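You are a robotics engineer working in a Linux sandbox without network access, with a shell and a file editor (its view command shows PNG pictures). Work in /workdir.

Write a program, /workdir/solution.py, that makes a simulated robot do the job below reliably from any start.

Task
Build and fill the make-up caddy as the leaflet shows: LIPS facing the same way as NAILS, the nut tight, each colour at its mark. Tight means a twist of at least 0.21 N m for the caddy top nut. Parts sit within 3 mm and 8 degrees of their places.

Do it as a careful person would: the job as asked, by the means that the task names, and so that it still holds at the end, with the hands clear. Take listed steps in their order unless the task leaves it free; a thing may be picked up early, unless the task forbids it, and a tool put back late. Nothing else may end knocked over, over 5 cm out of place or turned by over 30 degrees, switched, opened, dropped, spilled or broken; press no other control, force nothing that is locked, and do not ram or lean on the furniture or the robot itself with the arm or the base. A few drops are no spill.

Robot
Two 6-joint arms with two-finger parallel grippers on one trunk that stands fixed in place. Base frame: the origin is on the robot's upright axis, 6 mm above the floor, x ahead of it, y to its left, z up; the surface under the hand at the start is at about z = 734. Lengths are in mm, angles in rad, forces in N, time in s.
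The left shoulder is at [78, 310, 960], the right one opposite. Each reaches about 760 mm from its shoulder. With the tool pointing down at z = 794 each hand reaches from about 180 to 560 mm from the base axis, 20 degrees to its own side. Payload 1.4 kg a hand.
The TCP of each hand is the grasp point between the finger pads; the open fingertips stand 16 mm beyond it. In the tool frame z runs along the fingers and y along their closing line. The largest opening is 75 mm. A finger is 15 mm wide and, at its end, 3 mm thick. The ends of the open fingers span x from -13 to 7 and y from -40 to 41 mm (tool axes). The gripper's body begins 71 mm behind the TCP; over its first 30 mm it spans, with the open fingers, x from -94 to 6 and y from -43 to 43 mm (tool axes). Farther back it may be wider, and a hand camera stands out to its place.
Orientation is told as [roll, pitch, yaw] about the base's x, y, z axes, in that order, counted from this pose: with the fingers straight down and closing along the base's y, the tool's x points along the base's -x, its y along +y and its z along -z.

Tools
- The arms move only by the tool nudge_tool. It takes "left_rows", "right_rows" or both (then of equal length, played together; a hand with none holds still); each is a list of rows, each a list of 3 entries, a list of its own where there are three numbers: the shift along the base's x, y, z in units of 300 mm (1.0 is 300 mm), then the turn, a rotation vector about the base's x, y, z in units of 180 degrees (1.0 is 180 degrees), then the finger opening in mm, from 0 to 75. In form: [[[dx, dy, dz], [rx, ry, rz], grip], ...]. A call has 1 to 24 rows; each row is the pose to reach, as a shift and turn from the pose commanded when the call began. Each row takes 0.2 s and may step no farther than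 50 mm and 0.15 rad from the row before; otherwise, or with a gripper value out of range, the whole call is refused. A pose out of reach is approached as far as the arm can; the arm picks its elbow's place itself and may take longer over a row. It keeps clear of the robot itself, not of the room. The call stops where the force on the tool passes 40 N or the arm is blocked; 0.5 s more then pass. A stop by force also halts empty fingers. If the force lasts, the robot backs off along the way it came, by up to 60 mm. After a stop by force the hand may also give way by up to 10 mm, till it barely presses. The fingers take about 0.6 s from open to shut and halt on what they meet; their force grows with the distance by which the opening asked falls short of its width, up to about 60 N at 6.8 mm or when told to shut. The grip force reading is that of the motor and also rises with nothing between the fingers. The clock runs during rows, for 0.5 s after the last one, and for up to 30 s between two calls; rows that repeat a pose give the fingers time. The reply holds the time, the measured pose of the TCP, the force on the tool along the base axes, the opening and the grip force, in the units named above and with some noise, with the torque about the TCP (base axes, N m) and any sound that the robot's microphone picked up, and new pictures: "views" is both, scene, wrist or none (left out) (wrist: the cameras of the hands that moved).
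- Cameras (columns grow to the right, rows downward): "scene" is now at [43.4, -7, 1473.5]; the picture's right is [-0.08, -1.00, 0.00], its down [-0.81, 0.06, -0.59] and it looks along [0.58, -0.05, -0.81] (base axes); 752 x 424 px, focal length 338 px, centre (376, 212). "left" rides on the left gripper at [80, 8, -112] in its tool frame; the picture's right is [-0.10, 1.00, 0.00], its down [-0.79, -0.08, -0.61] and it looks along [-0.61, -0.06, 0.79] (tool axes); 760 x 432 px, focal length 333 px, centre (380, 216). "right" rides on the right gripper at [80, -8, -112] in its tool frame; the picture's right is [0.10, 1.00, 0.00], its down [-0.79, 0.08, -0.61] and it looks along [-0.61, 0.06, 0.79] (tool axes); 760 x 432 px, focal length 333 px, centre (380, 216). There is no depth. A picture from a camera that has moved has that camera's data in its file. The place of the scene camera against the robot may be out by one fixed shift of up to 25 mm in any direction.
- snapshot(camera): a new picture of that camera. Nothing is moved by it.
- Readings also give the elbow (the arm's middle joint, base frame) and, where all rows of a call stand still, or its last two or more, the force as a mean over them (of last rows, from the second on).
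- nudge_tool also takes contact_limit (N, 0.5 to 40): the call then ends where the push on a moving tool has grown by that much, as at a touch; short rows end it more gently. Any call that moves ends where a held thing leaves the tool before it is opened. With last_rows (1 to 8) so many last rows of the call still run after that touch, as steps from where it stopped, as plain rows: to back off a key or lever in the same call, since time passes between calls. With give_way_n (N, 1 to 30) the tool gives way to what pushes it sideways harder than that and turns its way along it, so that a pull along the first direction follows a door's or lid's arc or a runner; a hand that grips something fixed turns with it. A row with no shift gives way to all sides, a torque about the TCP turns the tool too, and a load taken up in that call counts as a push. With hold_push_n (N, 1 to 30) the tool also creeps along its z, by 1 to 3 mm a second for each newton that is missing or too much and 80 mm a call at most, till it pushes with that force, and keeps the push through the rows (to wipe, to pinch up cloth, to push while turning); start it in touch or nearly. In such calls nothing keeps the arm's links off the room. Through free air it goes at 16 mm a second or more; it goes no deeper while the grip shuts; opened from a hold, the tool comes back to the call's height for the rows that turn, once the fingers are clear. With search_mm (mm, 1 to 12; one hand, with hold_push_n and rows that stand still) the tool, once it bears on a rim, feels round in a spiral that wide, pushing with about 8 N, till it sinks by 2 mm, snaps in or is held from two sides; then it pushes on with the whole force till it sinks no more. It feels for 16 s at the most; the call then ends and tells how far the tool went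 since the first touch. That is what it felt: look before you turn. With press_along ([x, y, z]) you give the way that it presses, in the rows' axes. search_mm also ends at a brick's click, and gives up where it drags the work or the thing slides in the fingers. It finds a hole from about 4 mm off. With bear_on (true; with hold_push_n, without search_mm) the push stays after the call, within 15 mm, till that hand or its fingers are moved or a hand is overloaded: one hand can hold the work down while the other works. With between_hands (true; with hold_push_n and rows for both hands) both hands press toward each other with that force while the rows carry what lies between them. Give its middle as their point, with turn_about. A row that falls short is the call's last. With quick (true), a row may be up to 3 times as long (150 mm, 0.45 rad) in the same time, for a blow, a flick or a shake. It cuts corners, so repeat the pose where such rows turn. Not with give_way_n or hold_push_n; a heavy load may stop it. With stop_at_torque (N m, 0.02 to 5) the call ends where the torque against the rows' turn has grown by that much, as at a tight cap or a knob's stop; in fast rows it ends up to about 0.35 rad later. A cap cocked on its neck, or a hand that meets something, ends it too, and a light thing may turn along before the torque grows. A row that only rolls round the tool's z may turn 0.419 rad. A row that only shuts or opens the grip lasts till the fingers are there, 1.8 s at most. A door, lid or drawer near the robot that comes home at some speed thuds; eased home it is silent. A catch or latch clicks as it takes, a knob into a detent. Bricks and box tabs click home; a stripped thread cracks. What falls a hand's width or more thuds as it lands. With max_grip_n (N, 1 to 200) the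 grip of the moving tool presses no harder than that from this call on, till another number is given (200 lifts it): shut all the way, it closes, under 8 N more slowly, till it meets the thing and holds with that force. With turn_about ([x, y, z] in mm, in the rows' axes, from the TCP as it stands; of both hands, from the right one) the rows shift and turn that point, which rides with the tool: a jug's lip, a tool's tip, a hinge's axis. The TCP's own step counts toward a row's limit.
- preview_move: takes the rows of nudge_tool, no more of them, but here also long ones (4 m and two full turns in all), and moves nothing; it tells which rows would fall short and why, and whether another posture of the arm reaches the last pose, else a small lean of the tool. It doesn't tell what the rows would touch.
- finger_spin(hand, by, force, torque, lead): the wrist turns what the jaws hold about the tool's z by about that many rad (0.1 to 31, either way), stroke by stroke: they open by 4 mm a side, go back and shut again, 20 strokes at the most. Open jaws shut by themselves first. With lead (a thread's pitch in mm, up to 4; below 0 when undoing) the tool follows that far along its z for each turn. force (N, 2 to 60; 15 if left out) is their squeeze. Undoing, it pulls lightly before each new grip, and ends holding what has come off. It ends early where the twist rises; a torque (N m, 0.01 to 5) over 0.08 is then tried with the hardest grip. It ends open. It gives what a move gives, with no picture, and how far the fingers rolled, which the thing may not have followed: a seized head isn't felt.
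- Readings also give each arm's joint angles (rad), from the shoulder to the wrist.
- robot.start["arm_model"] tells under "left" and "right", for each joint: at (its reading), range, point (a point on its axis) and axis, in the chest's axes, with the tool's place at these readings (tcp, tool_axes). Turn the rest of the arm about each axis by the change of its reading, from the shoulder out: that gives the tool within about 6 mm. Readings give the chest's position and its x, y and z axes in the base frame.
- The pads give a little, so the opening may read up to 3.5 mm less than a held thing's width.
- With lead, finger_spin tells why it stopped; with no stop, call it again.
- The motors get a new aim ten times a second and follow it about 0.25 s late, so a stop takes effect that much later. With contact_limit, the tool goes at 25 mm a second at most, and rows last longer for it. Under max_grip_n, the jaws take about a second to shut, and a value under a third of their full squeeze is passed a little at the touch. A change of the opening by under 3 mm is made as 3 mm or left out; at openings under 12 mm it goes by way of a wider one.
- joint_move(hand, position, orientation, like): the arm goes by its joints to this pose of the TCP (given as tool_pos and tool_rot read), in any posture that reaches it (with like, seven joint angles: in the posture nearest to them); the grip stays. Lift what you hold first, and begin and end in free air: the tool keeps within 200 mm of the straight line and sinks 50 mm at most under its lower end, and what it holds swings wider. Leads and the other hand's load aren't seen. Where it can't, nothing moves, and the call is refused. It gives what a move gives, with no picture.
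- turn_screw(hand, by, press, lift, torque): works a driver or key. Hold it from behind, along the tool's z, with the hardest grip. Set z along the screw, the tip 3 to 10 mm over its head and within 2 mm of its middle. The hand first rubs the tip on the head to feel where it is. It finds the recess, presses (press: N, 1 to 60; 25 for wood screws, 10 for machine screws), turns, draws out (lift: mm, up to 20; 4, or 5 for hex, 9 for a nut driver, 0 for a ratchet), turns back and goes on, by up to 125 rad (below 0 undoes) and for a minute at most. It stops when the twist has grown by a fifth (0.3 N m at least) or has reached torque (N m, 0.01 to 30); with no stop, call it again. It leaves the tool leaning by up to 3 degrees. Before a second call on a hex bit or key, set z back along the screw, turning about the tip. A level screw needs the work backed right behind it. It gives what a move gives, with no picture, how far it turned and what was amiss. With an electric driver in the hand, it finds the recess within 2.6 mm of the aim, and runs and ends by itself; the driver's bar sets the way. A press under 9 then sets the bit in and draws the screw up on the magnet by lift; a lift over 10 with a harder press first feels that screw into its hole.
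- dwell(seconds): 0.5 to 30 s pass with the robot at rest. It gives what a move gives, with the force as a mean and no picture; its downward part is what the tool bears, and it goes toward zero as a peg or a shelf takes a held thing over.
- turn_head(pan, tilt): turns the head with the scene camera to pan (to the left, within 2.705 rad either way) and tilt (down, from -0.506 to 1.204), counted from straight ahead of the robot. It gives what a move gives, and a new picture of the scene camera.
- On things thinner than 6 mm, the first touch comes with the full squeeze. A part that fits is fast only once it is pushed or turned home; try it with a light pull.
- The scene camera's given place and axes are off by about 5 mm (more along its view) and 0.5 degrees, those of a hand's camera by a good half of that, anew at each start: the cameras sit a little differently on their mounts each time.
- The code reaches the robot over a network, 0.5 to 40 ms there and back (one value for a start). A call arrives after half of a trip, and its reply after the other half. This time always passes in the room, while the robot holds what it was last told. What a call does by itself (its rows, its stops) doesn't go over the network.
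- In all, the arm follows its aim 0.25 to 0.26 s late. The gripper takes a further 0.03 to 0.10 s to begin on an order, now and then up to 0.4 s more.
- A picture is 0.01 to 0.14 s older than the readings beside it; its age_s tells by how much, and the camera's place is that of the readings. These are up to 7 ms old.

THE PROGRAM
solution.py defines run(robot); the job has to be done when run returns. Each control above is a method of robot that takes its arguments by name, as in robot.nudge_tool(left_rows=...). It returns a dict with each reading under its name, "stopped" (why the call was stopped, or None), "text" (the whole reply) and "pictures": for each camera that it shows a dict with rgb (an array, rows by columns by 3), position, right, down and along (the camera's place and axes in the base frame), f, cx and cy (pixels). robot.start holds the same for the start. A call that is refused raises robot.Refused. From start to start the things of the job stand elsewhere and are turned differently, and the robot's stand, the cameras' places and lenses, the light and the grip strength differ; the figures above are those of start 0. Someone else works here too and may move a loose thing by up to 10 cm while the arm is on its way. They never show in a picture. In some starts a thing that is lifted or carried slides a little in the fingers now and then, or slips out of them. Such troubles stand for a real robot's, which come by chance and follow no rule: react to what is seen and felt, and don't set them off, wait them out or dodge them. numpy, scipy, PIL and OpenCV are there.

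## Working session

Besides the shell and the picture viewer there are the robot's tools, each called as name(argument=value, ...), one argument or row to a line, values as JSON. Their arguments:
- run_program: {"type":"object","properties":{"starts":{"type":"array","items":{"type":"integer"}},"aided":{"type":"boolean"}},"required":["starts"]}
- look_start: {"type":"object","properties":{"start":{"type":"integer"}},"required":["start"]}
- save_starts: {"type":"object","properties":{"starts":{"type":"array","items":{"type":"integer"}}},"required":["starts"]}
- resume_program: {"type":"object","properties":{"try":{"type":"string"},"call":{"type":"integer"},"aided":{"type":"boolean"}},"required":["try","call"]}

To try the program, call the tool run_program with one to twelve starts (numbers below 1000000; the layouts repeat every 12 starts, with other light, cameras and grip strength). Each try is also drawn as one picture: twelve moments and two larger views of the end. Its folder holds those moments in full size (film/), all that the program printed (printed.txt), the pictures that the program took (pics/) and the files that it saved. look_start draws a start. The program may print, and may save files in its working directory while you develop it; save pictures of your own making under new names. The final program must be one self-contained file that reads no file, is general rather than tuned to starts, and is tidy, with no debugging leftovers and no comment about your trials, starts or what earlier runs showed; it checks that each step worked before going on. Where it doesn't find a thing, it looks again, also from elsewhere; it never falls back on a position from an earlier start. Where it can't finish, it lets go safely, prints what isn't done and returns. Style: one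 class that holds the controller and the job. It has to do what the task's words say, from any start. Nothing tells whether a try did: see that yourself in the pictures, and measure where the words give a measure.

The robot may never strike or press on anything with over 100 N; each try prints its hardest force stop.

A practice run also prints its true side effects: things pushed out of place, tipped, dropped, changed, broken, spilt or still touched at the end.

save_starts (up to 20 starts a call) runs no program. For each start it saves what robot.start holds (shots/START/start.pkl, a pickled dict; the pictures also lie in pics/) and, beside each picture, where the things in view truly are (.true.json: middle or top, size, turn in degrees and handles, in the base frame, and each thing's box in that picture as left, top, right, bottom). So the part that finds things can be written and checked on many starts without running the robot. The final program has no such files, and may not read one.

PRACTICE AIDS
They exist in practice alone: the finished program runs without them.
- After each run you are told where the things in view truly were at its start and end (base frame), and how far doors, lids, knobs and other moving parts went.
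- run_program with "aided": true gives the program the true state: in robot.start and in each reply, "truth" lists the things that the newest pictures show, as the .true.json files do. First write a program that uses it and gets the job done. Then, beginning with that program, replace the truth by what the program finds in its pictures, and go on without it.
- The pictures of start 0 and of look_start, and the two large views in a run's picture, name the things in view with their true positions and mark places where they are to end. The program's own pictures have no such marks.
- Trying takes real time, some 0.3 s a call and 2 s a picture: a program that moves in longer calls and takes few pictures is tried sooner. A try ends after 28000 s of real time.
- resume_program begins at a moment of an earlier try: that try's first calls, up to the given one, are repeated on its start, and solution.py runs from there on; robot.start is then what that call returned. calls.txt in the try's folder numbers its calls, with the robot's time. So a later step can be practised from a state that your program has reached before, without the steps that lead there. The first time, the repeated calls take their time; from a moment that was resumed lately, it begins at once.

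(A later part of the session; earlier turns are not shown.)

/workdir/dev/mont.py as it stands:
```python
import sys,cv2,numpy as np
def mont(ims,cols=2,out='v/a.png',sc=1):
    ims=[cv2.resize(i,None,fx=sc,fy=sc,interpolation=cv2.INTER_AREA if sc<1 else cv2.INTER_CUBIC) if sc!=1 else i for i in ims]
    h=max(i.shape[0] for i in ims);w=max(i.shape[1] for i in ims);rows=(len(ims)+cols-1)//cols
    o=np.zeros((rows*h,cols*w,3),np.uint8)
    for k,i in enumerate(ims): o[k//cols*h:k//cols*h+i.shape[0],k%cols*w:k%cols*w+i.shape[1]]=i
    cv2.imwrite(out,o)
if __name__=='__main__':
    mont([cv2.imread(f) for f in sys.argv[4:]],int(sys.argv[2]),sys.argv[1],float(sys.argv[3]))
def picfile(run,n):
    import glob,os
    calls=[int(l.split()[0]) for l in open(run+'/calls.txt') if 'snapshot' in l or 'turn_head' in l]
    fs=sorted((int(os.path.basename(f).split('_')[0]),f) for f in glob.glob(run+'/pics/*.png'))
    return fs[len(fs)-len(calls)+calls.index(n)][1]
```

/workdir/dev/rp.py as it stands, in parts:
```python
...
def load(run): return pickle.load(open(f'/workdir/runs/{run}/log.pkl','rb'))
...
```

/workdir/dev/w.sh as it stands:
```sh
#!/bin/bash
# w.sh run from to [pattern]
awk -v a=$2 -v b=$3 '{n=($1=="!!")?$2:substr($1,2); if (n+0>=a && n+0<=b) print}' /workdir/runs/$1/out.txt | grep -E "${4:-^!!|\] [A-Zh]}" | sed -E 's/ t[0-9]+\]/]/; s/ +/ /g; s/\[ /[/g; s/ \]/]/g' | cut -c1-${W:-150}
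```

run_program(
  starts=[72,73,74,75,76,77,78,79,80,81,82,83],
  aided=true,
)

```text
start 72: the program ran to its end; ended at 1462 s after 691 calls; force stops 0; side effects: none; picture: runs/024_start72/film.png
truly, at the start (base frame, mm): caddy base middle [544.0, -30.0, 808.0], turned -16.0 degrees; caddy divider middle [478.0, 287.0, 795.0], turned -93.0 degrees; caddy divider middle [513.0, 286.0, 795.0], turned -93.0 degrees; caddy divider middle [548.0, 284.0, 795.0], turned -93.0 degrees; caddy divider middle [583.0, 283.0, 795.0], turned -93.0 degrees; teal nail varnish middle [584.0, -369.0, 789.0], turned -83.0 degrees; yellow nail varnish middle [586.0, -269.0, 789.0], turned -103.0 degrees; blue nail varnish middle [633.0, -420.0, 789.0], turned -76.0 degrees; green nail varnish middle [635.0, -320.0, 789.0], turned -96.0 degrees; caddy top tier middle [720.0, 246.0, 773.0], turned 9.0 degrees; beige square lipstick middle [510.0, -342.0, 789.0], turned -91.0 degrees; pink square lipstick middle [448.0, -406.0, 789.0], turned -91.0 degrees; orange square lipstick middle [511.0, -277.0, 789.0], turned -91.0 degrees; red square lipstick middle [450.0, -341.0, 789.0], turned -91.0 degrees; purple square lipstick middle [508.0, -407.0, 789.0], turned -91.0 degrees; brown square lipstick middle [451.0, -276.0, 789.0], turned -91.0 degrees
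truly, at the end (base frame, mm): caddy base middle [333.0, 14.0, 808.0], turned -62.0 degrees; caddy divider middle [357.0, -30.0, 797.0], turned -62.0 degrees; caddy divider middle [309.0, 59.0, 798.0], turned 119.0 degrees; caddy divider middle [377.0, 38.0, 798.0], turned 28.0 degrees; caddy divider middle [290.0, -9.0, 798.0], turned -152.0 degrees; teal nail varnish middle [241.0, 44.0, 792.0], turned 29.0 degrees; yellow nail varnish middle [306.0, -79.0, 792.0], turned 28.0 degrees; blue nail varnish middle [360.0, 108.0, 792.0], turned -61.0 degrees; green nail varnish middle [427.0, -15.0, 792.0], turned -62.0 degrees; caddy top tier middle [333.0, 14.0, 849.0], turned -61.0 degrees; beige square lipstick middle [289.0, 35.0, 882.0], turned 29.0 degrees; pink square lipstick middle [309.0, 0.0, 882.0], turned 28.0 degrees; orange square lipstick middle [328.0, -35.0, 882.0], turned -59.0 degrees; red square lipstick middle [340.0, 63.0, 882.0], turned 120.0 degrees; purple square lipstick middle [359.0, 28.0, 882.0], turned 29.0 degrees; brown square lipstick middle [379.0, -7.0, 882.0], turned -60.0 degrees
The caddy is built and filled.

start 73: the program ran to its end; ended at 1668 s after 812 calls; force stops 0; side effects: none; picture: runs/024_start73/film.png
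truly, at the start (base frame, mm): caddy base middle [490.0, -249.0, 806.0], turned -79.0 degrees; caddy divider middle [450.0, 95.0, 793.0], turned -101.0 degrees; caddy divider middle [484.0, 88.0, 793.0], turned -101.0 degrees; caddy divider middle [519.0, 81.0, 793.0], turned -101.0 degrees; caddy divider middle [553.0, 75.0, 793.0], turned -101.0 degrees; teal nail varnish middle [446.0, -558.0, 787.0], turned -100.0 degrees; yellow nail varnish middle [478.0, -463.0, 787.0], turned -120.0 degrees; blue nail varnish middle [478.0, -621.0, 787.0], turned -93.0 degrees; green nail varnish middle [510.0, -527.0, 787.0], turned -113.0 degrees; caddy top tier middle [667.0, 134.0, 771.0], turned 110.0 degrees; beige square lipstick middle [383.0, -511.0, 787.0], turned -108.0 degrees; pink square lipstick middle [306.0, -553.0, 787.0], turned -108.0 degrees; orange square lipstick middle [404.0, -449.0, 787.0], turned -108.0 degrees; red square lipstick middle [326.0, -492.0, 787.0], turned -108.0 degrees; purple square lipstick middle [363.0, -572.0, 787.0], turned -108.0 degrees; brown square lipstick middle [347.0, -430.0, 787.0], turned -108.0 degrees
truly, at the end (base frame, mm): caddy base middle [334.0, -190.0, 806.0], turned -19.0 degrees; caddy divider middle [381.0, -206.0, 796.0], turned -19.0 degrees; caddy divider middle [286.0, -174.0, 796.0], turned 161.0 degrees; caddy divider middle [350.0, -144.0, 796.0], turned 71.0 degrees; caddy divider middle [318.0, -238.0, 796.0], turned -109.0 degrees; teal nail varnish middle [246.0, -232.0, 790.0], turned 70.0 degrees; yellow nail varnish middle [378.0, -277.0, 790.0], turned -19.0 degrees; blue nail varnish middle [290.0, -103.0, 790.0], turned 70.0 degrees; green nail varnish middle [423.0, -149.0, 790.0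], turned -19.0 degrees; caddy top tier middle [334.0, -191.0, 847.0], turned -18.0 degrees; beige square lipstick middle [287.0, -205.0, 880.0], turned -108.0 degrees; pink square lipstick middle [324.0, -219.0, 880.0], turned -19.0 degrees; orange square lipstick middle [363.0, -231.0, 880.0], turned -108.0 degrees; red square lipstick middle [305.0, -150.0, 880.0], turned -18.0 degrees; purple square lipstick middle [343.0, -164.0, 880.0], turned -18.0 degrees; brown square lipstick middle [381.0, -176.0, 880.0], turned -19.0 degrees
The caddy is built and filled.

start 74: the program ran to its end; ended at 1339 s after 646 calls; force stops 0; side effects: none; picture: runs/024_start74/film.png
truly, at the start (base frame, mm): caddy base middle [492.0, 21.0, 811.0], turned -158.0 degrees; caddy divider middle [388.0, 367.0, 798.0], turned -84.0 degrees; caddy divider middle [423.0, 370.0, 798.0], turned -84.0 degrees; caddy divider middle [458.0, 374.0, 798.0], turned -84.0 degrees; caddy divider middle [493.0, 378.0, 798.0], turned -84.0 degrees; teal nail varnish middle [634.0, -260.0, 792.0], turned -76.0 degrees; yellow nail varnish middle [624.0, -161.0, 792.0], turned -96.0 degrees; blue nail varnish middle [688.0, -305.0, 792.0], turned -69.0 degrees; green nail varnish middle [678.0, -205.0, 792.0], turned -89.0 degrees; caddy top tier middle [580.0, 343.0, 776.0], turned -99.0 degrees; beige square lipstick middle [557.0, -242.0, 792.0], turned -84.0 degrees; pink square lipstick middle [503.0, -313.0, 792.0], turned -84.0 degrees; orange square lipstick middle [550.0, -178.0, 792.0], turned -84.0 degrees; red square lipstick middle [497.0, -248.0, 792.0], turned -84.0 degrees; purple square lipstick middle [563.0, -307.0, 792.0], turned -84.0 degrees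; brown square lipstick middle [490.0, -184.0, 792.0], turned -84.0 degrees
truly, at the end (base frame, mm): caddy base middle [326.0, 25.0, 811.0], turned -158.0 degrees; caddy divider middle [280.0, 6.0, 801.0], turned -158.0 degrees; caddy divider middle [372.0, 44.0, 801.0], turned 22.0 degrees; caddy divider middle [345.0, -21.0, 801.0], turned -68.0 degrees; caddy divider middle [307.0, 72.0, 801.0], turned 112.0 degrees; teal nail varnish middle [365.0, 114.0, 795.0], turned -66.0 degrees; yellow nail varnish middle [236.0, 62.0, 795.0], turned 21.0 degrees; blue nail varnish middle [416.0, -11.0, 795.0], turned 23.0 degrees; green nail varnish middle [287.0, -64.0, 795.0], turned 22.0 degrees; caddy top tier middle [326.0, 25.0, 852.0], turned -158.0 degrees; beige square lipstick middle [352.0, 68.0, 885.0], turned -69.0 degrees; pink square lipstick middle [315.0, 52.0, 885.0], turned 22.0 degrees; orange square lipstick middle [278.0, 37.0, 885.0], turned -68.0 degrees; red square lipstick middle [374.0, 13.0, 885.0], turned -69.0 degrees; purple square lipstick middle [337.0, -2.0, 885.0], turned 22.0 degrees; brown square lipstick middle [299.0, -17.0, 885.0], turned -158.0 degrees
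The caddy is built and filled.

start 75: the program ran to its end; ended at 1437 s after 691 calls; force stops 0; side effects: none; picture: runs/024_start75/film.png
truly, at the start (base frame, mm): caddy base middle [494.0, -63.0, 811.0], turned -97.0 degrees; caddy divider middle [480.0, 280.0, 797.0], turned -93.0 degrees; caddy divider middle [515.0, 278.0, 797.0], turned -93.0 degrees; caddy divider middle [550.0, 276.0, 797.0], turned -93.0 degrees; caddy divider middle [585.0, 275.0, 797.0], turned -93.0 degrees; teal nail varnish middle [555.0, -355.0, 792.0], turned -82.0 degrees; yellow nail varnish middle [555.0, -255.0, 792.0], turned -102.0 degrees; blue nail varnish middle [605.0, -405.0, 792.0], turned -75.0 degrees; green nail varnish middle [605.0, -305.0, 792.0], turned -95.0 degrees; caddy top tier middle [683.0, 308.0, 776.0], turned -43.0 degrees; beige square lipstick middle [480.0, -329.0, 792.0], turned -90.0 degrees; pink square lipstick middle [420.0, -394.0, 792.0], turned -90.0 degrees; orange square lipstick middle [480.0, -264.0, 792.0], turned -90.0 degrees; red square lipstick middle [420.0, -329.0, 792.0], turned -90.0 degrees; purple square lipstick middle [480.0, -394.0, 792.0], turned -90.0 degrees; brown square lipstick middle [420.0, -264.0, 792.0], turned -90.0 degrees
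truly, at the end (base frame, mm): caddy base middle [331.0, 5.0, 811.0], turned -158.0 degrees; caddy divider middle [285.0, -14.0, 800.0], turned -158.0 degrees; caddy divider middle [378.0, 24.0, 800.0], turned 22.0 degrees; caddy divider middle [350.0, -41.0, 800.0], turned -68.0 degrees; caddy divider middle [313.0, 51.0, 800.0], turned 112.0 degrees; teal nail varnish middle [370.0, 94.0, 795.0], turned -67.0 degrees; yellow nail varnish middle [241.0, 42.0, 795.0], turned 22.0 degrees; blue nail varnish middle [421.0, -32.0, 795.0], turned -67.0 degrees; green nail varnish middle [292.0, -85.0, 795.0], turned 22.0 degrees; caddy top tier middle [331.0, 5.0, 852.0], turned -157.0 degrees; beige square lipstick middle [357.0, 46.0, 885.0], turned 23.0 degrees; pink square lipstick middle [320.0, 31.0, 885.0], turned 22.0 degrees; orange square lipstick middle [283.0, 16.0, 884.0], turned -157.0 degrees; red square lipstick middle [379.0, -7.0, 885.0], turned -68.0 degrees; purple square lipstick middle [342.0, -22.0, 885.0], turned 22.0 degrees; brown square lipstick middle [305.0, -38.0, 884.0], turned -69.0 degrees
The caddy is built and filled.

start 76: the program ran to its end; ended at 1531 s after 732 calls; force stops 0; side effects: none; picture: runs/024_start76/film.png
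truly, at the start (base frame, mm): caddy base middle [505.0, -37.0, 805.0], turned -107.0 degrees; caddy divider middle [406.0, 276.0, 791.0], turned -83.0 degrees; caddy divider middle [441.0, 280.0, 791.0], turned -83.0 degrees; caddy divider middle [476.0, 284.0, 791.0], turned -83.0 degrees; caddy divider middle [511.0, 288.0, 791.0], turned -83.0 degrees; teal nail varnish middle [632.0, -347.0, 785.0], turned -77.0 degrees; yellow nail varnish middle [623.0, -247.0, 785.0], turned -97.0 degrees; blue nail varnish middle [686.0, -392.0, 785.0], turned -70.0 degrees; green nail varnish middle [677.0, -293.0, 785.0], turned -90.0 degrees; caddy top tier middle [622.0, 367.0, 769.0], turned 28.0 degrees; beige square lipstick middle [555.0, -329.0, 785.0], turned -85.0 degrees; pink square lipstick middle [501.0, -399.0, 785.0], turned -85.0 degrees; orange square lipstick middle [549.0, -264.0, 785.0], turned -85.0 degrees; red square lipstick middle [495.0, -334.0, 785.0], turned -85.0 degrees; purple square lipstick middle [561.0, -394.0, 785.0], turned -85.0 degrees; brown square lipstick middle [489.0, -270.0, 785.0], turned -85.0 degrees
truly, at the end (base frame, mm): caddy base middle [334.0, -23.0, 805.0], turned -62.0 degrees; caddy divider middle [357.0, -68.0, 794.0], turned -62.0 degrees; caddy divider middle [311.0, 21.0, 794.0], turned 117.0 degrees; caddy divider middle [378.0, 0.0, 794.0], turned 28.0 degrees; caddy divider middle [289.0, -47.0, 794.0], turned -153.0 degrees; teal nail varnish middle [241.0, 7.0, 788.0], turned 28.0 degrees; yellow nail varnish middle [306.0, -116.0, 788.0], turned -154.0 degrees; blue nail varnish middle [361.0, 70.0, 788.0], turned -61.0 degrees; green nail varnish middle [427.0, -53.0, 788.0], turned 28.0 degrees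; caddy top tier middle [334.0, -23.0, 845.0], turned -62.0 degrees; beige square lipstick middle [290.0, -1.0, 878.0], turned 28.0 degrees; pink square lipstick middle [308.0, -37.0, 878.0], turned -62.0 degrees; orange square lipstick middle [327.0, -73.0, 878.0], turned -62.0 degrees; red square lipstick middle [342.0, 25.0, 878.0], turned 118.0 degrees; purple square lipstick middle [360.0, -9.0, 878.0], turned -62.0 degrees; brown square lipstick middle [379.0, -45.0, 878.0], turned 27.0 degrees
The caddy is built and filled.

start 77: the program ran to its end; ended at 1520 s after 731 calls; force stops 0; side effects: none; picture: runs/024_start77/film.png
truly, at the start (base frame, mm): caddy base middle [476.0, 44.0, 807.0], turned 135.0 degrees; caddy divider middle [434.0, 359.0, 793.0], turned -88.0 degrees; caddy divider middle [469.0, 361.0, 793.0], turned -88.0 degrees; caddy divider middle [504.0, 362.0, 793.0], turned -88.0 degrees; caddy divider middle [539.0, 364.0, 793.0], turned -88.0 degrees; teal nail varnish middle [608.0, -267.0, 788.0], turned -79.0 degrees; yellow nail varnish middle [603.0, -167.0, 788.0], turned -99.0 degrees; blue nail varnish middle [661.0, -314.0, 788.0], turned -72.0 degrees; green nail varnish middle [655.0, -214.0, 788.0], turned -92.0 degrees; caddy top tier middle [628.0, 403.0, 772.0], turned 57.0 degrees; beige square lipstick middle [532.0, -246.0, 788.0], turned -87.0 degrees; pink square lipstick middle [475.0, -314.0, 788.0], turned -87.0 degrees; orange square lipstick middle [529.0, -181.0, 788.0], turned -87.0 degrees; red square lipstick middle [472.0, -249.0, 788.0], turned -87.0 degrees; purple square lipstick middle [535.0, -311.0, 788.0], turned -87.0 degrees; brown square lipstick middle [469.0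, -184.0, 788.0], turned -87.0 degrees
truly, at the end (base frame, mm): caddy base middle [349.0, 32.0, 807.0], turned 38.0 degrees; caddy divider middle [388.0, 63.0, 796.0], turned 38.0 degrees; caddy divider middle [309.0, 2.0, 797.0], turned -142.0 degrees; caddy divider middle [318.0, 72.0, 796.0], turned 128.0 degrees; caddy divider middle [379.0, -7.0, 796.0], turned -52.0 degrees; teal nail varnish middle [335.0, -65.0, 791.0], turned -50.0 degrees; yellow nail varnish middle [446.0, 21.0, 791.0], turned -142.0 degrees; blue nail varnish middle [251.0, 42.0, 791.0], turned 39.0 degrees; green nail varnish middle [362.0, 129.0, 791.0], turned -52.0 degrees; caddy top tier middle [348.0, 33.0, 848.0], turned 38.0 degrees; beige square lipstick middle [335.0, -15.0, 881.0], turned -52.0 degrees; pink square lipstick middle [366.0, 10.0, 881.0], turned 129.0 degrees; orange square lipstick middle [397.0, 34.0, 881.0], turned -141.0 degrees; red square lipstick middle [300.0, 31.0, 881.0], turned -52.0 degrees; purple square lipstick middle [330.0, 56.0, 881.0], turned 127.0 degrees; brown square lipstick middle [363.0, 80.0, 881.0], turned -141.0 degrees
The caddy is built and filled.

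start 78: the program ran to its end; ended at 1504 s after 728 calls; force stops 0; side effects: none; picture: runs/024_start78/film.png
truly, at the start (base frame, mm): caddy base middle [544.0, -52.0, 805.0], turned -106.0 degrees; caddy divider middle [465.0, 296.0, 791.0], turned -93.0 degrees; caddy divider middle [500.0, 295.0, 791.0], turned -93.0 degrees; caddy divider middle [535.0, 293.0, 791.0], turned -93.0 degrees; caddy divider middle [570.0, 291.0, 791.0], turned -93.0 degrees; teal nail varnish middle [572.0, -353.0, 786.0], turned -78.0 degrees; yellow nail varnish middle [565.0, -253.0, 786.0], turned -98.0 degrees; blue nail varnish middle [625.0, -399.0, 786.0], turned -71.0 degrees; green nail varnish middle [618.0, -299.0, 786.0], turned -91.0 degrees; caddy top tier middle [684.0, 343.0, 770.0], turned -120.0 degrees; beige square lipstick middle [495.0, -333.0, 786.0], turned -86.0 degrees; pink square lipstick middle [440.0, -402.0, 786.0], turned -86.0 degrees; orange square lipstick middle [491.0, -268.0, 786.0], turned -86.0 degrees; red square lipstick middle [435.0, -337.0, 786.0], turned -86.0 degrees; purple square lipstick middle [500.0, -398.0, 786.0], turned -86.0 degrees; brown square lipstick middle [431.0, -272.0, 786.0], turned -86.0 degrees
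truly, at the end (base frame, mm): caddy base middle [335.0, 26.0, 805.0], turned -61.0 degrees; caddy divider middle [359.0, -18.0, 794.0], turned -61.0 degrees; caddy divider middle [310.0, 69.0, 794.0], turned 119.0 degrees; caddy divider middle [378.0, 50.0, 794.0], turned 29.0 degrees; caddy divider middle [291.0, 1.0, 794.0], turned -151.0 degrees; teal nail varnish middle [242.0, 54.0, 789.0], turned 29.0 degrees; yellow nail varnish middle [309.0, -68.0, 789.0], turned 28.0 degrees; blue nail varnish middle [360.0, 119.0, 789.0], turned -60.0 degrees; green nail varnish middle [428.0, -3.0, 789.0], turned -61.0 degrees; caddy top tier middle [335.0, 26.0, 845.0], turned -59.0 degrees; beige square lipstick middle [290.0, 45.0, 879.0], turned 32.0 degrees; pink square lipstick middle [310.0, 11.0, 878.0], turned -59.0 degrees; orange square lipstick middle [330.0, -24.0, 878.0], turned -148.0 degrees; red square lipstick middle [339.0, 74.0, 879.0], turned 121.0 degrees; purple square lipstick middle [361.0, 40.0, 878.0], turned -59.0 degrees; brown square lipstick middle [380.0, 6.0, 878.0], turned -148.0 degrees
The caddy is built and filled.

start 79: the program ran to its end; ended at 1628 s after 809 calls; force stops 0; side effects: none; picture: runs/024_start79/film.png
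truly, at the start (base frame, mm): caddy base middle [539.0, -39.0, 799.0], turned 28.0 degrees; caddy divider middle [387.0, 303.0, 785.0], turned -83.0 degrees; caddy divider middle [422.0, 307.0, 785.0], turned -83.0 degrees; caddy divider middle [457.0, 311.0, 785.0], turned -83.0 degrees; caddy divider middle [491.0, 316.0, 785.0], turned -83.0 degrees; teal nail varnish middle [598.0, -332.0, 780.0], turned -74.0 degrees; yellow nail varnish middle [584.0, -233.0, 780.0], turned -94.0 degrees; blue nail varnish middle [654.0, -375.0, 780.0], turned -67.0 degrees; green nail varnish middle [640.0, -276.0, 780.0], turned -87.0 degrees; caddy top tier middle [582.0, 344.0, 764.0], turned -146.0 degrees; beige square lipstick middle [520.0, -318.0, 780.0], turned -82.0 degrees; pink square lipstick middle [469.0, -390.0, 780.0], turned -82.0 degrees; orange square lipstick middle [511.0, -253.0, 780.0], turned -82.0 degrees; red square lipstick middle [461.0, -326.0, 780.0], turned -82.0 degrees; purple square lipstick middle [529.0, -382.0, 780.0], turned -82.0 degrees; brown square lipstick middle [452.0, -261.0, 780.0], turned -82.0 degrees
truly, at the end (base frame, mm): caddy base middle [324.0, 6.0, 799.0], turned 41.0 degrees; caddy divider middle [361.0, 39.0, 788.0], turned 41.0 degrees; caddy divider middle [286.0, -26.0, 788.0], turned -139.0 degrees; caddy divider middle [291.0, 44.0, 788.0], turned 131.0 degrees; caddy divider middle [356.0, -31.0, 788.0], turned -49.0 degrees; teal nail varnish middle [315.0, -91.0, 783.0], turned -48.0 degrees; yellow nail varnish middle [421.0, 0.0, 783.0], turned -49.0 degrees; blue nail varnish middle [227.0, 12.0, 783.0], turned 40.0 degrees; green nail varnish middle [332.0, 103.0, 783.0], turned 42.0 degrees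; caddy top tier middle [324.0, 7.0, 840.0], turned 41.0 degrees; beige square lipstick middle [313.0, -42.0, 873.0], turned -49.0 degrees; pink square lipstick middle [342.0, -14.0, 873.0], turned 42.0 degrees; orange square lipstick middle [373.0, 13.0, 873.0], turned -139.0 degrees; red square lipstick middle [275.0, 3.0, 873.0], turned 42.0 degrees; purple square lipstick middle [304.0, 29.0, 873.0], turned 131.0 degrees; brown square lipstick middle [335.0, 55.0, 873.0], turned -48.0 degrees
The caddy is built and filled.

start 80: the program ran to its end; ended at 1866 s after 876 calls; force stops 0; side effects: none; picture: runs/024_start80/film.png
truly, at the start (base frame, mm): caddy base middle [484.0, -96.0, 800.0], turned 124.0 degrees; caddy divider middle [442.0, 240.0, 786.0], turned -88.0 degrees; caddy divider middle [477.0, 241.0, 786.0], turned -88.0 degrees; caddy divider middle [512.0, 243.0, 786.0], turned -88.0 degrees; caddy divider middle [547.0, 244.0, 786.0], turned -88.0 degrees; teal nail varnish middle [605.0, -402.0, 781.0], turned -83.0 degrees; yellow nail varnish middle [607.0, -302.0, 781.0], turned -103.0 degrees; blue nail varnish middle [654.0, -453.0, 781.0], turned -76.0 degrees; green nail varnish middle [656.0, -353.0, 781.0], turned -96.0 degrees; caddy top tier middle [692.0, 198.0, 765.0], turned -179.0 degrees; beige square lipstick middle [531.0, -376.0, 781.0], turned -91.0 degrees; pink square lipstick middle [469.0, -439.0, 781.0], turned -91.0 degrees; orange square lipstick middle [532.0, -311.0, 781.0], turned -91.0 degrees; red square lipstick middle [471.0, -374.0, 781.0], turned -91.0 degrees; purple square lipstick middle [529.0, -441.0, 781.0], turned -91.0 degrees; brown square lipstick middle [472.0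, -309.0, 781.0], turned -91.0 degrees
truly, at the end (base frame, mm): caddy base middle [297.0, 0.0, 800.0], turned 92.0 degrees; caddy divider middle [295.0, 50.0, 789.0], turned 92.0 degrees; caddy divider middle [298.0, -50.0, 789.0], turned -88.0 degrees; caddy divider middle [247.0, -2.0, 789.0], turned -178.0 degrees; caddy divider middle [347.0, 1.0, 789.0], turned 2.0 degrees; teal nail varnish middle [367.0, -68.0, 784.0], turned 2.0 degrees; yellow nail varnish middle [362.0, 72.0, 784.0], turned -89.0 degrees; blue nail varnish middle [231.0, -73.0, 784.0], turned -176.0 degrees; green nail varnish middle [226.0, 67.0, 784.0], turned 2.0 degrees; caddy top tier middle [296.0, 0.0, 841.0], turned 93.0 degrees; beige square lipstick middle [328.0, -39.0, 874.0], turned 2.0 degrees; pink square lipstick middle [326.0, 1.0, 874.0], turned 3.0 degrees; orange square lipstick middle [324.0, 40.0, 874.0], turned 3.0 degrees; red square lipstick middle [269.0, -42.0, 874.0], turned 92.0 degrees; purple square lipstick middle [268.0, -2.0, 874.0], turned 3.0 degrees; brown square lipstick middle [266.0, 38.0, 874.0], turned 93.0 degrees
The caddy is built and filled.

start 81: the program ran to its end; ended at 1338 s after 667 calls; force stops 0; side effects: none; picture: runs/024_start81/film.png
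truly, at the start (base frame, mm): caddy base middle [494.0, -59.0, 796.0], turned 109.0 degrees; caddy divider middle [343.0, 286.0, 783.0], turned -69.0 degrees; caddy divider middle [376.0, 299.0, 783.0], turned -69.0 degrees; caddy divider middle [409.0, 311.0, 783.0], turned -69.0 degrees; caddy divider middle [441.0, 324.0, 783.0], turned -69.0 degrees; teal nail varnish middle [643.0, -309.0, 777.0], turned -70.0 degrees; yellow nail varnish middle [623.0, -211.0, 777.0], turned -90.0 degrees; blue nail varnish middle [702.0, -347.0, 777.0], turned -63.0 degrees; green nail varnish middle [682.0, -249.0, 777.0], turned -83.0 degrees; caddy top tier middle [574.0, 205.0, 761.0], turned 14.0 degrees; beige square lipstick middle [565.0, -300.0, 777.0], turned -78.0 degrees; pink square lipstick middle [519.0, -375.0, 777.0], turned -78.0 degrees; orange square lipstick middle [551.0, -236.0, 777.0], turned -78.0 degrees; red square lipstick middle [506.0, -312.0, 777.0], turned -78.0 degrees; purple square lipstick middle [578.0, -363.0, 777.0], turned -78.0 degrees; brown square lipstick middle [493.0, -248.0, 777.0], turned -78.0 degrees
truly, at the end (base frame, mm): caddy base middle [325.0, -15.0, 796.0], turned 32.0 degrees; caddy divider middle [367.0, 12.0, 786.0], turned 32.0 degrees; caddy divider middle [283.0, -41.0, 786.0], turned -148.0 degrees; caddy divider middle [298.0, 28.0, 786.0], turned 122.0 degrees; caddy divider middle [352.0, -57.0, 786.0], turned -58.0 degrees; teal nail varnish middle [302.0, -110.0, 780.0], turned 33.0 degrees; yellow nail varnish middle [420.0, -34.0, 780.0], turned -149.0 degrees; blue nail varnish middle [229.0, 5.0, 780.0], turned 33.0 degrees; green nail varnish middle [347.0, 80.0, 780.0], turned -58.0 degrees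; caddy top tier middle [325.0, -14.0, 837.0], turned 35.0 degrees; beige square lipstick middle [309.0, -61.0, 870.0], turned -54.0 degrees; pink square lipstick middle [341.0, -39.0, 870.0], turned 34.0 degrees; orange square lipstick middle [374.0, -16.0, 870.0], turned -55.0 degrees; red square lipstick middle [276.0, -14.0, 870.0], turned -55.0 degrees; purple square lipstick middle [309.0, 10.0, 870.0], turned 35.0 degrees; brown square lipstick middle [341.0, 32.0, 870.0], turned -54.0 degrees
The caddy is built and filled.

start 82: the program ran to its end; ended at 1458 s after 705 calls; force stops 0; side effects: none; picture: runs/024_start82/film.png
truly, at the start (base frame, mm): caddy base middle [521.0, -185.0, 797.0], turned -1.0 degrees; caddy divider middle [441.0, 237.0, 783.0], turned -96.0 degrees; caddy divider middle [476.0, 234.0, 783.0], turned -96.0 degrees; caddy divider middle [510.0, 230.0, 783.0], turned -96.0 degrees; caddy divider middle [545.0, 227.0, 783.0], turned -96.0 degrees; teal nail varnish middle [542.0, -456.0, 778.0], turned -87.0 degrees; yellow nail varnish middle [551.0, -357.0, 778.0], turned -107.0 degrees; blue nail varnish middle [588.0, -510.0, 778.0], turned -80.0 degrees; green nail varnish middle [596.0, -411.0, 778.0], turned -100.0 degrees; caddy top tier middle [688.0, 189.0, 761.0], turned -178.0 degrees; beige square lipstick middle [469.0, -425.0, 778.0], turned -95.0 degrees; pink square lipstick middle [404.0, -484.0, 778.0], turned -95.0 degrees; orange square lipstick middle [475.0, -360.0, 778.0], turned -95.0 degrees; red square lipstick middle [410.0, -420.0, 778.0], turned -95.0 degrees; purple square lipstick middle [464.0, -490.0, 778.0], turned -95.0 degrees; brown square lipstick middle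 [415.0, -355.0, 778.0], turned -95.0 degrees
truly, at the end (base frame, mm): caddy base middle [332.0, -45.0, 797.0], turned 119.0 degrees; caddy divider middle [309.0, -2.0, 786.0], turned 119.0 degrees; caddy divider middle [357.0, -89.0, 786.0], turned -62.0 degrees; caddy divider middle [289.0, -70.0, 786.0], turned -151.0 degrees; caddy divider middle [376.0, -21.0, 786.0], turned 29.0 degrees; teal nail varnish middle [426.0, -74.0, 781.0], turned 29.0 degrees; yellow nail varnish middle [358.0, 48.0, 781.0], turned -61.0 degrees; blue nail varnish middle [307.0, -139.0, 781.0], turned 29.0 degrees; green nail varnish middle [239.0, -17.0, 781.0], turned 30.0 degrees; caddy top tier middle [332.0, -46.0, 838.0], turned 119.0 degrees; beige square lipstick middle [377.0, -66.0, 871.0], turned 31.0 degrees; pink square lipstick middle [357.0, -31.0, 871.0], turned 30.0 degrees; orange square lipstick middle [337.0, 4.0, 871.0], turned 30.0 degrees; red square lipstick middle [326.0, -95.0, 871.0], turned 119.0 degrees; purple square lipstick middle [306.0, -60.0, 871.0], turned -60.0 degrees; brown square lipstick middle [288.0, -25.0, 871.0], turned 29.0 degrees
The caddy is built and filled.

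start 83: the program ran to its end; ended at 1647 s after 790 calls; force stops 0; side effects: none; picture: runs/024_start83/film.png
truly, at the start (base frame, mm): caddy base middle [508.0, 42.0, 801.0], turned -162.0 degrees; caddy divider middle [403.0, 356.0, 787.0], turned -85.0 degrees; caddy divider middle [438.0, 359.0, 787.0], turned -85.0 degrees; caddy divider middle [473.0, 361.0, 787.0], turned -85.0 degrees; caddy divider middle [508.0, 364.0, 787.0], turned -85.0 degrees; teal nail varnish middle [548.0, -287.0, 782.0], turned -79.0 degrees; yellow nail varnish middle [543.0, -187.0, 782.0], turned -99.0 degrees; blue nail varnish middle [600.0, -334.0, 782.0], turned -72.0 degrees; green nail varnish middle [595.0, -234.0, 782.0], turned -92.0 degrees; caddy top tier middle [603.0, 420.0, 766.0], turned 146.0 degrees; beige square lipstick middle [472.0, -265.0, 782.0], turned -87.0 degrees; pink square lipstick middle [415.0, -333.0, 782.0], turned -87.0 degrees; orange square lipstick middle [468.0, -201.0, 782.0], turned -87.0 degrees; red square lipstick middle [412.0, -268.0, 782.0], turned -87.0 degrees; purple square lipstick middle [475.0, -330.0, 782.0], turned -87.0 degrees; brown square lipstick middle [408.0, -204.0, 782.0], turned -87.0 degrees
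truly, at the end (base frame, mm): caddy base middle [354.0, 12.0, 801.0], turned 118.0 degrees; caddy divider middle [331.0, 56.0, 790.0], turned 118.0 degrees; caddy divider middle [378.0, -32.0, 790.0], turned -62.0 degrees; caddy divider middle [310.0, -11.0, 790.0], turned -152.0 degrees; caddy divider middle [398.0, 35.0, 790.0], turned 28.0 degrees; teal nail varnish middle [447.0, -18.0, 785.0], turned 28.0 degrees; yellow nail varnish middle [381.0, 106.0, 785.0], turned -62.0 degrees; blue nail varnish middle [327.0, -82.0, 785.0], turned 29.0 degrees; green nail varnish middle [262.0, 41.0, 785.0], turned 28.0 degrees; caddy top tier middle [354.0, 12.0, 842.0], turned 118.0 degrees; beige square lipstick middle [398.0, -10.0, 875.0], turned 30.0 degrees; pink square lipstick middle [379.0, 25.0, 875.0], turned -62.0 degrees; orange square lipstick middle [360.0, 60.0, 875.0], turned -152.0 degrees; red square lipstick middle [347.0, -38.0, 875.0], turned 29.0 degrees; purple square lipstick middle [328.0, -3.0, 875.0], turned 28.0 degrees; brown square lipstick middle [309.0, 33.0, 875.0], turned 29.0 degrees
The caddy is built and filled.
```

```bash
cd /workdir; cp -r dev/src dev/src_024; for s in $(seq 72 83); do echo "== $s hovers $(grep -c HOVER runs/024_start$s/out.txt) takes $(grep -c '] TAKE' runs/024_start$s/out.txt) strokes $(grep -c STROKE runs/024_start$s/out.txt)"; W=130 dev/w.sh 024_start$s 0 9999 '^!!|SETBACK|LOST|RESTAGE |TOOK False|SITS.*False|INSERTED.*False|UPSET|RESISTS True|DISLODGE'; done
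```

```text
== 72 hovers 16 takes 18 strokes 12
!! 479 nudge_tool {'stopped': 'stopped in row 7 (left hand): the torque grew by the amount asked; the commanded pose is now the me
!! 481 nudge_tool {'stopped': 'stopped in row 6 (left hand): the torque grew by the amount asked; the commanded pose is now the me
[482] RESISTS True [0.23, 0.22, 0.45] [6.2 19.1 4.5 -11.8 2.9 -58.4] 26.0
== 73 hovers 24 takes 19 strokes 12
[171] UPSET divider right
[429] UPSET tier left
[436] UPSET tier left
[498] INSERTED tier False
!! 633 nudge_tool {'stopped': 'stopped in row 6 (right hand): the torque grew by the amount asked; the commanded pose is now the m
!! 635 nudge_tool {'stopped': 'stopped in row 4 (right hand): the torque grew by the amount asked; the commanded pose is now the m
!! 637 nudge_tool {'stopped': 'stopped in row 3 (right hand): the torque grew by the amount asked; the commanded pose is now the m
[638] RESISTS True [-0.03, 0.07, 0.35] [-7.7 15.4 3.6 -12. -3.4 62.4] 26.2
[716] UPSET red lipstick right
== 74 hovers 16 takes 17 strokes 12
!! 445 nudge_tool {'stopped': 'stopped in row 6 (left hand): the torque grew by the amount asked; the commanded pose is now the me
[446] RESISTS True [0.43, 0.18, 0.22] [4.1 32.5 -9.7 3.5 18.9 -56.4] 26.2
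== 75 hovers 16 takes 19 strokes 12
[113] UPSET divider right
[387] TOOK False 51.7 [0.2 1. 0.9 1.1 1.6 0.6]
[410] UPSET nut left
!! 484 nudge_tool {'stopped': 'stopped in row 9 (left hand): the torque grew by the amount asked; the commanded pose is now the me
!! 486 nudge_tool {'stopped': 'stopped in row 3 (left hand): the torque grew by the amount asked; the commanded pose is now the me
!! 488 nudge_tool {'stopped': 'stopped in row 3 (left hand): the torque grew by the amount asked; the commanded pose is now the me
[489] RESISTS True [0.32, -0.17, 0.45] [5.5 20.2 6. -10.3 1.7 -61.] 26.2
[647] UPSET pink lipstick right
== 76 hovers 21 takes 18 strokes 12
[315] UPSET blue varnish right
[319] UPSET blue varnish right
!! 528 nudge_tool {'stopped': 'stopped in row 3 (left hand): the torque grew by the amount asked; the commanded pose is now the me
!! 530 nudge_tool {'stopped': 'stopped in row 9 (left hand): the torque grew by the amount asked; the commanded pose is now the me
[531] RESISTS True [0.03, 0.0, 0.54] [5.7 23.4 -5.3 -9.6 6.3 -59.3] 25.9
[617] UPSET red lipstick right
[650] UPSET orange lipstick right
== 77 hovers 18 takes 19 strokes 12
!! 529 nudge_tool {'stopped': 'stopped in row 6 (left hand): the torque grew by the amount asked; the commanded pose is now the me
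!! 531 nudge_tool {'stopped': 'stopped in row 4 (left hand): the torque grew by the amount asked; the commanded pose is now the me
[532] RESISTS True [0.19, -0.05, 0.49] [3.6 28.2 -5.1 -7. 6.7 -60.7] 26.4
[549] UPSET brown lipstick right
[611] UPSET red lipstick right
== 78 hovers 18 takes 19 strokes 12
[233] UPSET divider right
[429] UPSET tier left
!! 526 nudge_tool {'stopped': 'stopped in row 7 (left hand): the torque grew by the amount asked; the commanded pose is now the me
!! 528 nudge_tool {'stopped': 'stopped in row 3 (left hand): the torque grew by the amount asked; the commanded pose is now the me
[529] RESISTS True [0.34, -0.11, 0.42] [4.3 28.2 -3.2 -10.3 9.1 -59.8] 26.0
== 79 hovers 22 takes 20 strokes 12
[129] SITS divider False 0.96 [-0.2 0.8 -6.7] [2. -1. -0.1]
[163] UPSET divider right
[208] UPSET divider right
[229] SITS divider False 0.96 [0.1 -0. -4.7] [1.4 -0.3 -0.4]
[372] UPSET green varnish right
[502] UPSET tier left
!! 612 nudge_tool {'stopped': 'stopped in row 18 (left hand): the torque grew by the amount asked; the commanded pose is now the m
[613] RESISTS True [-0.21, -0.51, 0.29] [2.9 8.4 23.1 -17.8 -12.5 -56.2] 26.2
== 80 hovers 20 takes 26 strokes 12
[235] UPSET divider right
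!! 430 nudge_tool {'stopped': 'stopped in row 7 (right hand): the held thing left the tool; the commanded pose is now the measured
[432] SETBACK blue varnish it slipped out of the fingers ['insert', 'hover', 'watch']
[432] LOST blue varnish [231.8 -68.2 767.7] yaw 91.9 tilt 10.0
[450] UPSET blue varnish right
[452] UPSET blue varnish right
!! 527 nudge_tool {'left hand out of reach, approached as far as the arm can': 'row 1 (row 1: the arm is stretched; short by 7.0 m
[540] TOOK False 51.7 [0.2 1.2 0.8 0.4 1.7 0.1]
[543] TOOK False 51.7 [0.2 1.2 0.6 0.6 1.7 0.1]
[564] UPSET tier left
[595] UPSET nut left
[603] UPSET nut left
!! 674 nudge_tool {'stopped': 'stopped in row 22 (left hand): the torque grew by the amount asked; the commanded pose is now the m
[675] RESISTS True [-0.18, -0.29, 0.26] [0.4 -1.8 2.9 5.3 -6.4 -59.5] 26.2
[761] UPSET red lipstick right
== 81 hovers 18 takes 18 strokes 12
!! 486 nudge_tool {'stopped': 'stopped in row 9 (left hand): the torque grew by the amount asked; the commanded pose is now the me
!! 488 nudge_tool {'stopped': 'stopped in row 3 (left hand): the torque grew by the amount asked; the commanded pose is now the me
[489] RESISTS True [0.42, -0.04, 0.41] [5. 31.3 -8. -3.2 12.3 -61.2] 25.9
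[506] UPSET brown lipstick right
[508] UPSET brown lipstick right
== 82 hovers 17 takes 19 strokes 12
!! 495 nudge_tool {'stopped': 'stopped in row 24 (left hand): the torque grew by the amount asked; the commanded pose is now the m
[496] RESISTS True [-0.29, -0.47, 0.14] [1. 6.4 30.2 -11.3 -19.1 -56.2] 26.1
== 83 hovers 22 takes 20 strokes 12
[201] UPSET divider right
!! 451 nudge_tool {'stopped': 'stopped in row 8 (left hand): the held thing left the tool; the commanded pose is now the measured 
[451] SETBACK tier it slipped out of the fingers ['insert', 'hover', 'watch']
[451] LOST tier [570.4 256. 840.2] yaw 137.7 tilt 1.5
!! 575 nudge_tool {'stopped': 'stopped in row 7 (left hand): the torque grew by the amount asked; the commanded pose is now the me
!! 577 nudge_tool {'stopped': 'stopped in row 3 (left hand): the torque grew by the amount asked; the commanded pose is now the me
[578] RESISTS True [0.32, 0.1, 0.34] [3.3 26.5 -2.2 -9. 6. -64.3] 26.1
```

View /workdir/runs/024_start80/film.png

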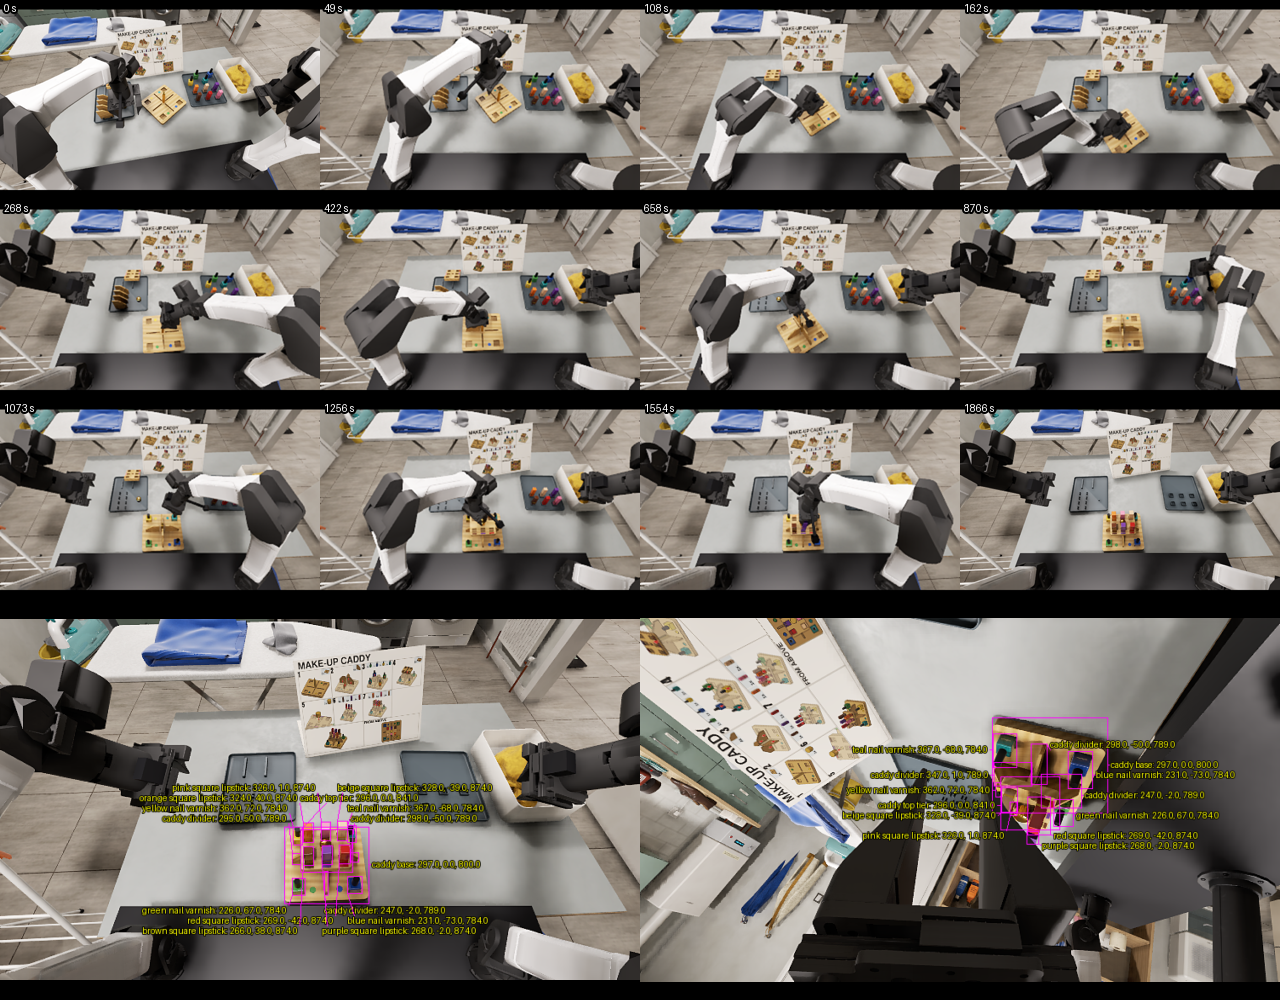

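```bash
cd /workdir; cat dev/rp.py | head -60; cat > dev/t19.py <<'EOF'
"""moves of bystanders over a run"""
import sys,pickle,numpy as np,glob
for run in sys.argv[1:]:
    ev,log=pickle.load(open(f'/workdir/runs/{run}/log.pkl','rb'));last={}
    for n,name,k,r in log:
        for t in r.get('truth') or []:
            nm=t['name']
            if any(w in nm for w in('leaflet','tray','tub')) or not any(w in nm for w in ('caddy','lipstick','varnish')):
                p=np.r_[t.get('middle') or t.get('top'),t.get('turn_degrees',t.get('turn',0)) or 0]
                if nm in last and np.abs(p-last[nm][1]).max()>2.5: print(run,nm,last[nm][0],n,last[nm][1],p)
                if nm not in last or np.abs(p-last[nm][1]).max()>2.5: last[nm]=(n,p)
                else: last[nm]=(n,last[nm][1])
EOF
python3 - <<'EOF'
import pickle
ev,log=pickle.load(open('/workdir/runs/024_start80/log.pkl','rb'))
s=set()
for n,name,k,r in log:
    for t in r.get('truth') or []:
        if t['name'] not in s: s.add(t['name']); print(n,str(t)[:200])
EOF
```

```text
"""offline replay helpers: from rp import *; d,view=restore('009_start0',21); view=advance(d,23)"""
import sys,glob,json,io,os;sys.path.insert(0,'/workdir/dev')
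os.environ['OMP_NUM_THREADS']='1';os.environ['OPENBLAS_NUM_THREADS']='1'
os.system('cd /workdir; cat dev/src/p[0-9].py dev/src/wrap.py > /tmp/all%d.py'%os.getpid())
exec(compile(open('/tmp/all%d.py'%os.getpid()).read().replace("OUT = open('out.txt', 'w', buffering=1)","OUT = sys.stdout"),'/tmp/all%d.py'%os.getpid(),'exec'))
from mont import mont,picfile
SH=dict(base=base_shape(),tray=tray_shape(),divider=divider_shape(),tier=tier_shape(),nut=nut_shape(),lipstick=lipstick_shape(),varnish=varnish_shape())
@lru_cache(2)
def load(run): return pickle.load(open(f'/workdir/runs/{run}/log.pkl','rb'))
def pics(run): return {e[1]:e for e in load(run)[0] if e[0]=='pic'}
def mk(run,st,n,quiet):
    d=Dev.__new__(Dev);d.__dict__.update(copy.deepcopy(st));d.events=[];d.robot=Record(n=n,t=0,truth=None);d.runname=run
    for t in d.things: t.shape=SH[t.kind];t.__dict__.setdefault("ends",math.inf);t.__dict__.setdefault("misses",[]);t.__dict__.setdefault("duds",[]);t.__dict__.setdefault("strayed",t.kind in LOW_GRIPS and (t.ends<1e9 or tilt_of(t.pose)>.1))
    if d.fences: d.fences=[fences(d.pose(t),a.side) for a,t in zip(d.arms,d.trays)]
    d.state=lambda:None
    if quiet: d.say=lambda *a:None
    return d
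def getview(d,e):
    pic=dict(e[3],rgb=cv2.imread(picfile('/workdir/runs/'+d.runname,e[1]))[:,:,::-1]);d.robot.n=e[1];d.robot.pic=pic;d.robot.snapshot=lambda camera:{'pictures':{camera:pic}}
    return d.picture({'left':d.arms[0],'right':d.arms[1]}.get(e[2]))
def restore(run,n=None,quiet=False):
    if n is None: return mk(run,load(run)[0][-1][2],0,quiet)
    e=pics(run)[n];d=mk(run,e[4],n,quiet);return d,getview(d,e)
def advance(d,n):
    e=pics(d.runname)[n]
    for k,name,a,r in load(d.runname)[1]:
        if d.robot.n<k<n: d.read(r,d.arms["right_rows" in a])
    for a,b in zip(d.arms,e[4]['arms']): a.command=b.command;a.opening=b.opening
    return getview(d,e)
def truth(start):
    T={}
    for f in glob.glob(f'/workdir/shots/{start%12}/pics/*.true.json')+glob.glob(f'/workdir/runs/00[389]_start{start%12}/pics/*.true.json'):
        for t in json.load(open(f))['things']: T[t['name'],round(t['centre'][0]/8) if 'divider' in t['name'] else 0]=t
    return list(T.values())
def draw(d,view,things=None,k=2,crop=None,poses=()):
    im=cv2.resize(np.ascontiguousarray(d.robot.pic['rgb'][:,:,::-1]),None,fx=k,fy=k,interpolation=cv2.INTER_CUBIC)
    for t,P in [(t,d.relative(view.camera,t)) for t in (d.things if things is None else things) if t.found]+list(poses):
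        for p in outline(view,t.shape,P,d.blockers(view,t)).pixels: cv2.circle(im,tuple(int(x) for x in (p+.5)*k),1,(0,255,0),-1)
    if crop: im=im[crop[1]*k:crop[3]*k,crop[0]*k:crop[2]*k]
    return im
1 {'name': 'caddy base', 'centre': [484.0, -96.0, 800.0], 'size': [210.0, 200.0, 124.0], 'yaw': 124.0, 'tilt': 0, 'foot_top_z': [738.0, 862.0]}
1 {'name': 'caddy divider', 'centre': [442.0, 240.0, 786.0], 'size': [72.0, 6.0, 85.0], 'yaw': -88.0, 'tilt': 0, 'foot_top_z': [744.0, 829.0]}
1 {'name': 'teal nail varnish', 'centre': [605.0, -402.0, 781.0], 'size': [30.0, 30.0, 74.0], 'yaw': -83.0, 'tilt': 0, 'foot_top_z': [744.0, 818.0]}
1 {'name': 'yellow nail varnish', 'centre': [607.0, -302.0, 781.0], 'size': [30.0, 30.0, 74.0], 'yaw': -103.0, 'tilt': 0, 'foot_top_z': [744.0, 818.0]}
1 {'name': 'blue nail varnish', 'centre': [654.0, -453.0, 781.0], 'size': [30.0, 30.0, 74.0], 'yaw': -76.0, 'tilt': 0, 'foot_top_z': [744.0, 818.0]}
1 {'name': 'green nail varnish', 'centre': [656.0, -353.0, 781.0], 'size': [30.0, 30.0, 74.0], 'yaw': -96.0, 'tilt': 0, 'foot_top_z': [744.0, 818.0]}
1 {'name': 'caddy top tier', 'centre': [692.0, 198.0, 765.0], 'size': [120.0, 100.0, 18.0], 'yaw': -179.0, 'tilt': 17, 'foot_top_z': [738.0, 791.0]}
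1 {'name': 'beige square lipstick', 'centre': [531.0, -376.0, 781.0], 'size': [20.0, 20.0, 74.0], 'yaw': -91.0, 'tilt': 0, 'foot_top_z': [744.0, 818.0]}
1 {'name': 'pink square lipstick', 'centre': [469.0, -439.0, 781.0], 'size': [20.0, 20.0, 74.0], 'yaw': -91.0, 'tilt': 0, 'foot_top_z': [744.0, 818.0]}
1 {'name': 'orange square lipstick', 'centre': [532.0, -311.0, 781.0], 'size': [20.0, 20.0, 74.0], 'yaw': -91.0, 'tilt': 0, 'foot_top_z': [744.0, 818.0]}
1 {'name': 'red square lipstick', 'centre': [471.0, -374.0, 781.0], 'size': [20.0, 20.0, 74.0], 'yaw': -91.0, 'tilt': 0, 'foot_top_z': [744.0, 818.0]}
1 {'name': 'purple square lipstick', 'centre': [529.0, -441.0, 781.0], 'size': [20.0, 20.0, 74.0], 'yaw': -91.0, 'tilt': 0, 'foot_top_z': [744.0, 818.0]}
1 {'name': 'brown square lipstick', 'centre': [472.0, -309.0, 781.0], 'size': [20.0, 20.0, 74.0], 'yaw': -91.0, 'tilt': 0, 'foot_top_z': [744.0, 818.0]}
```

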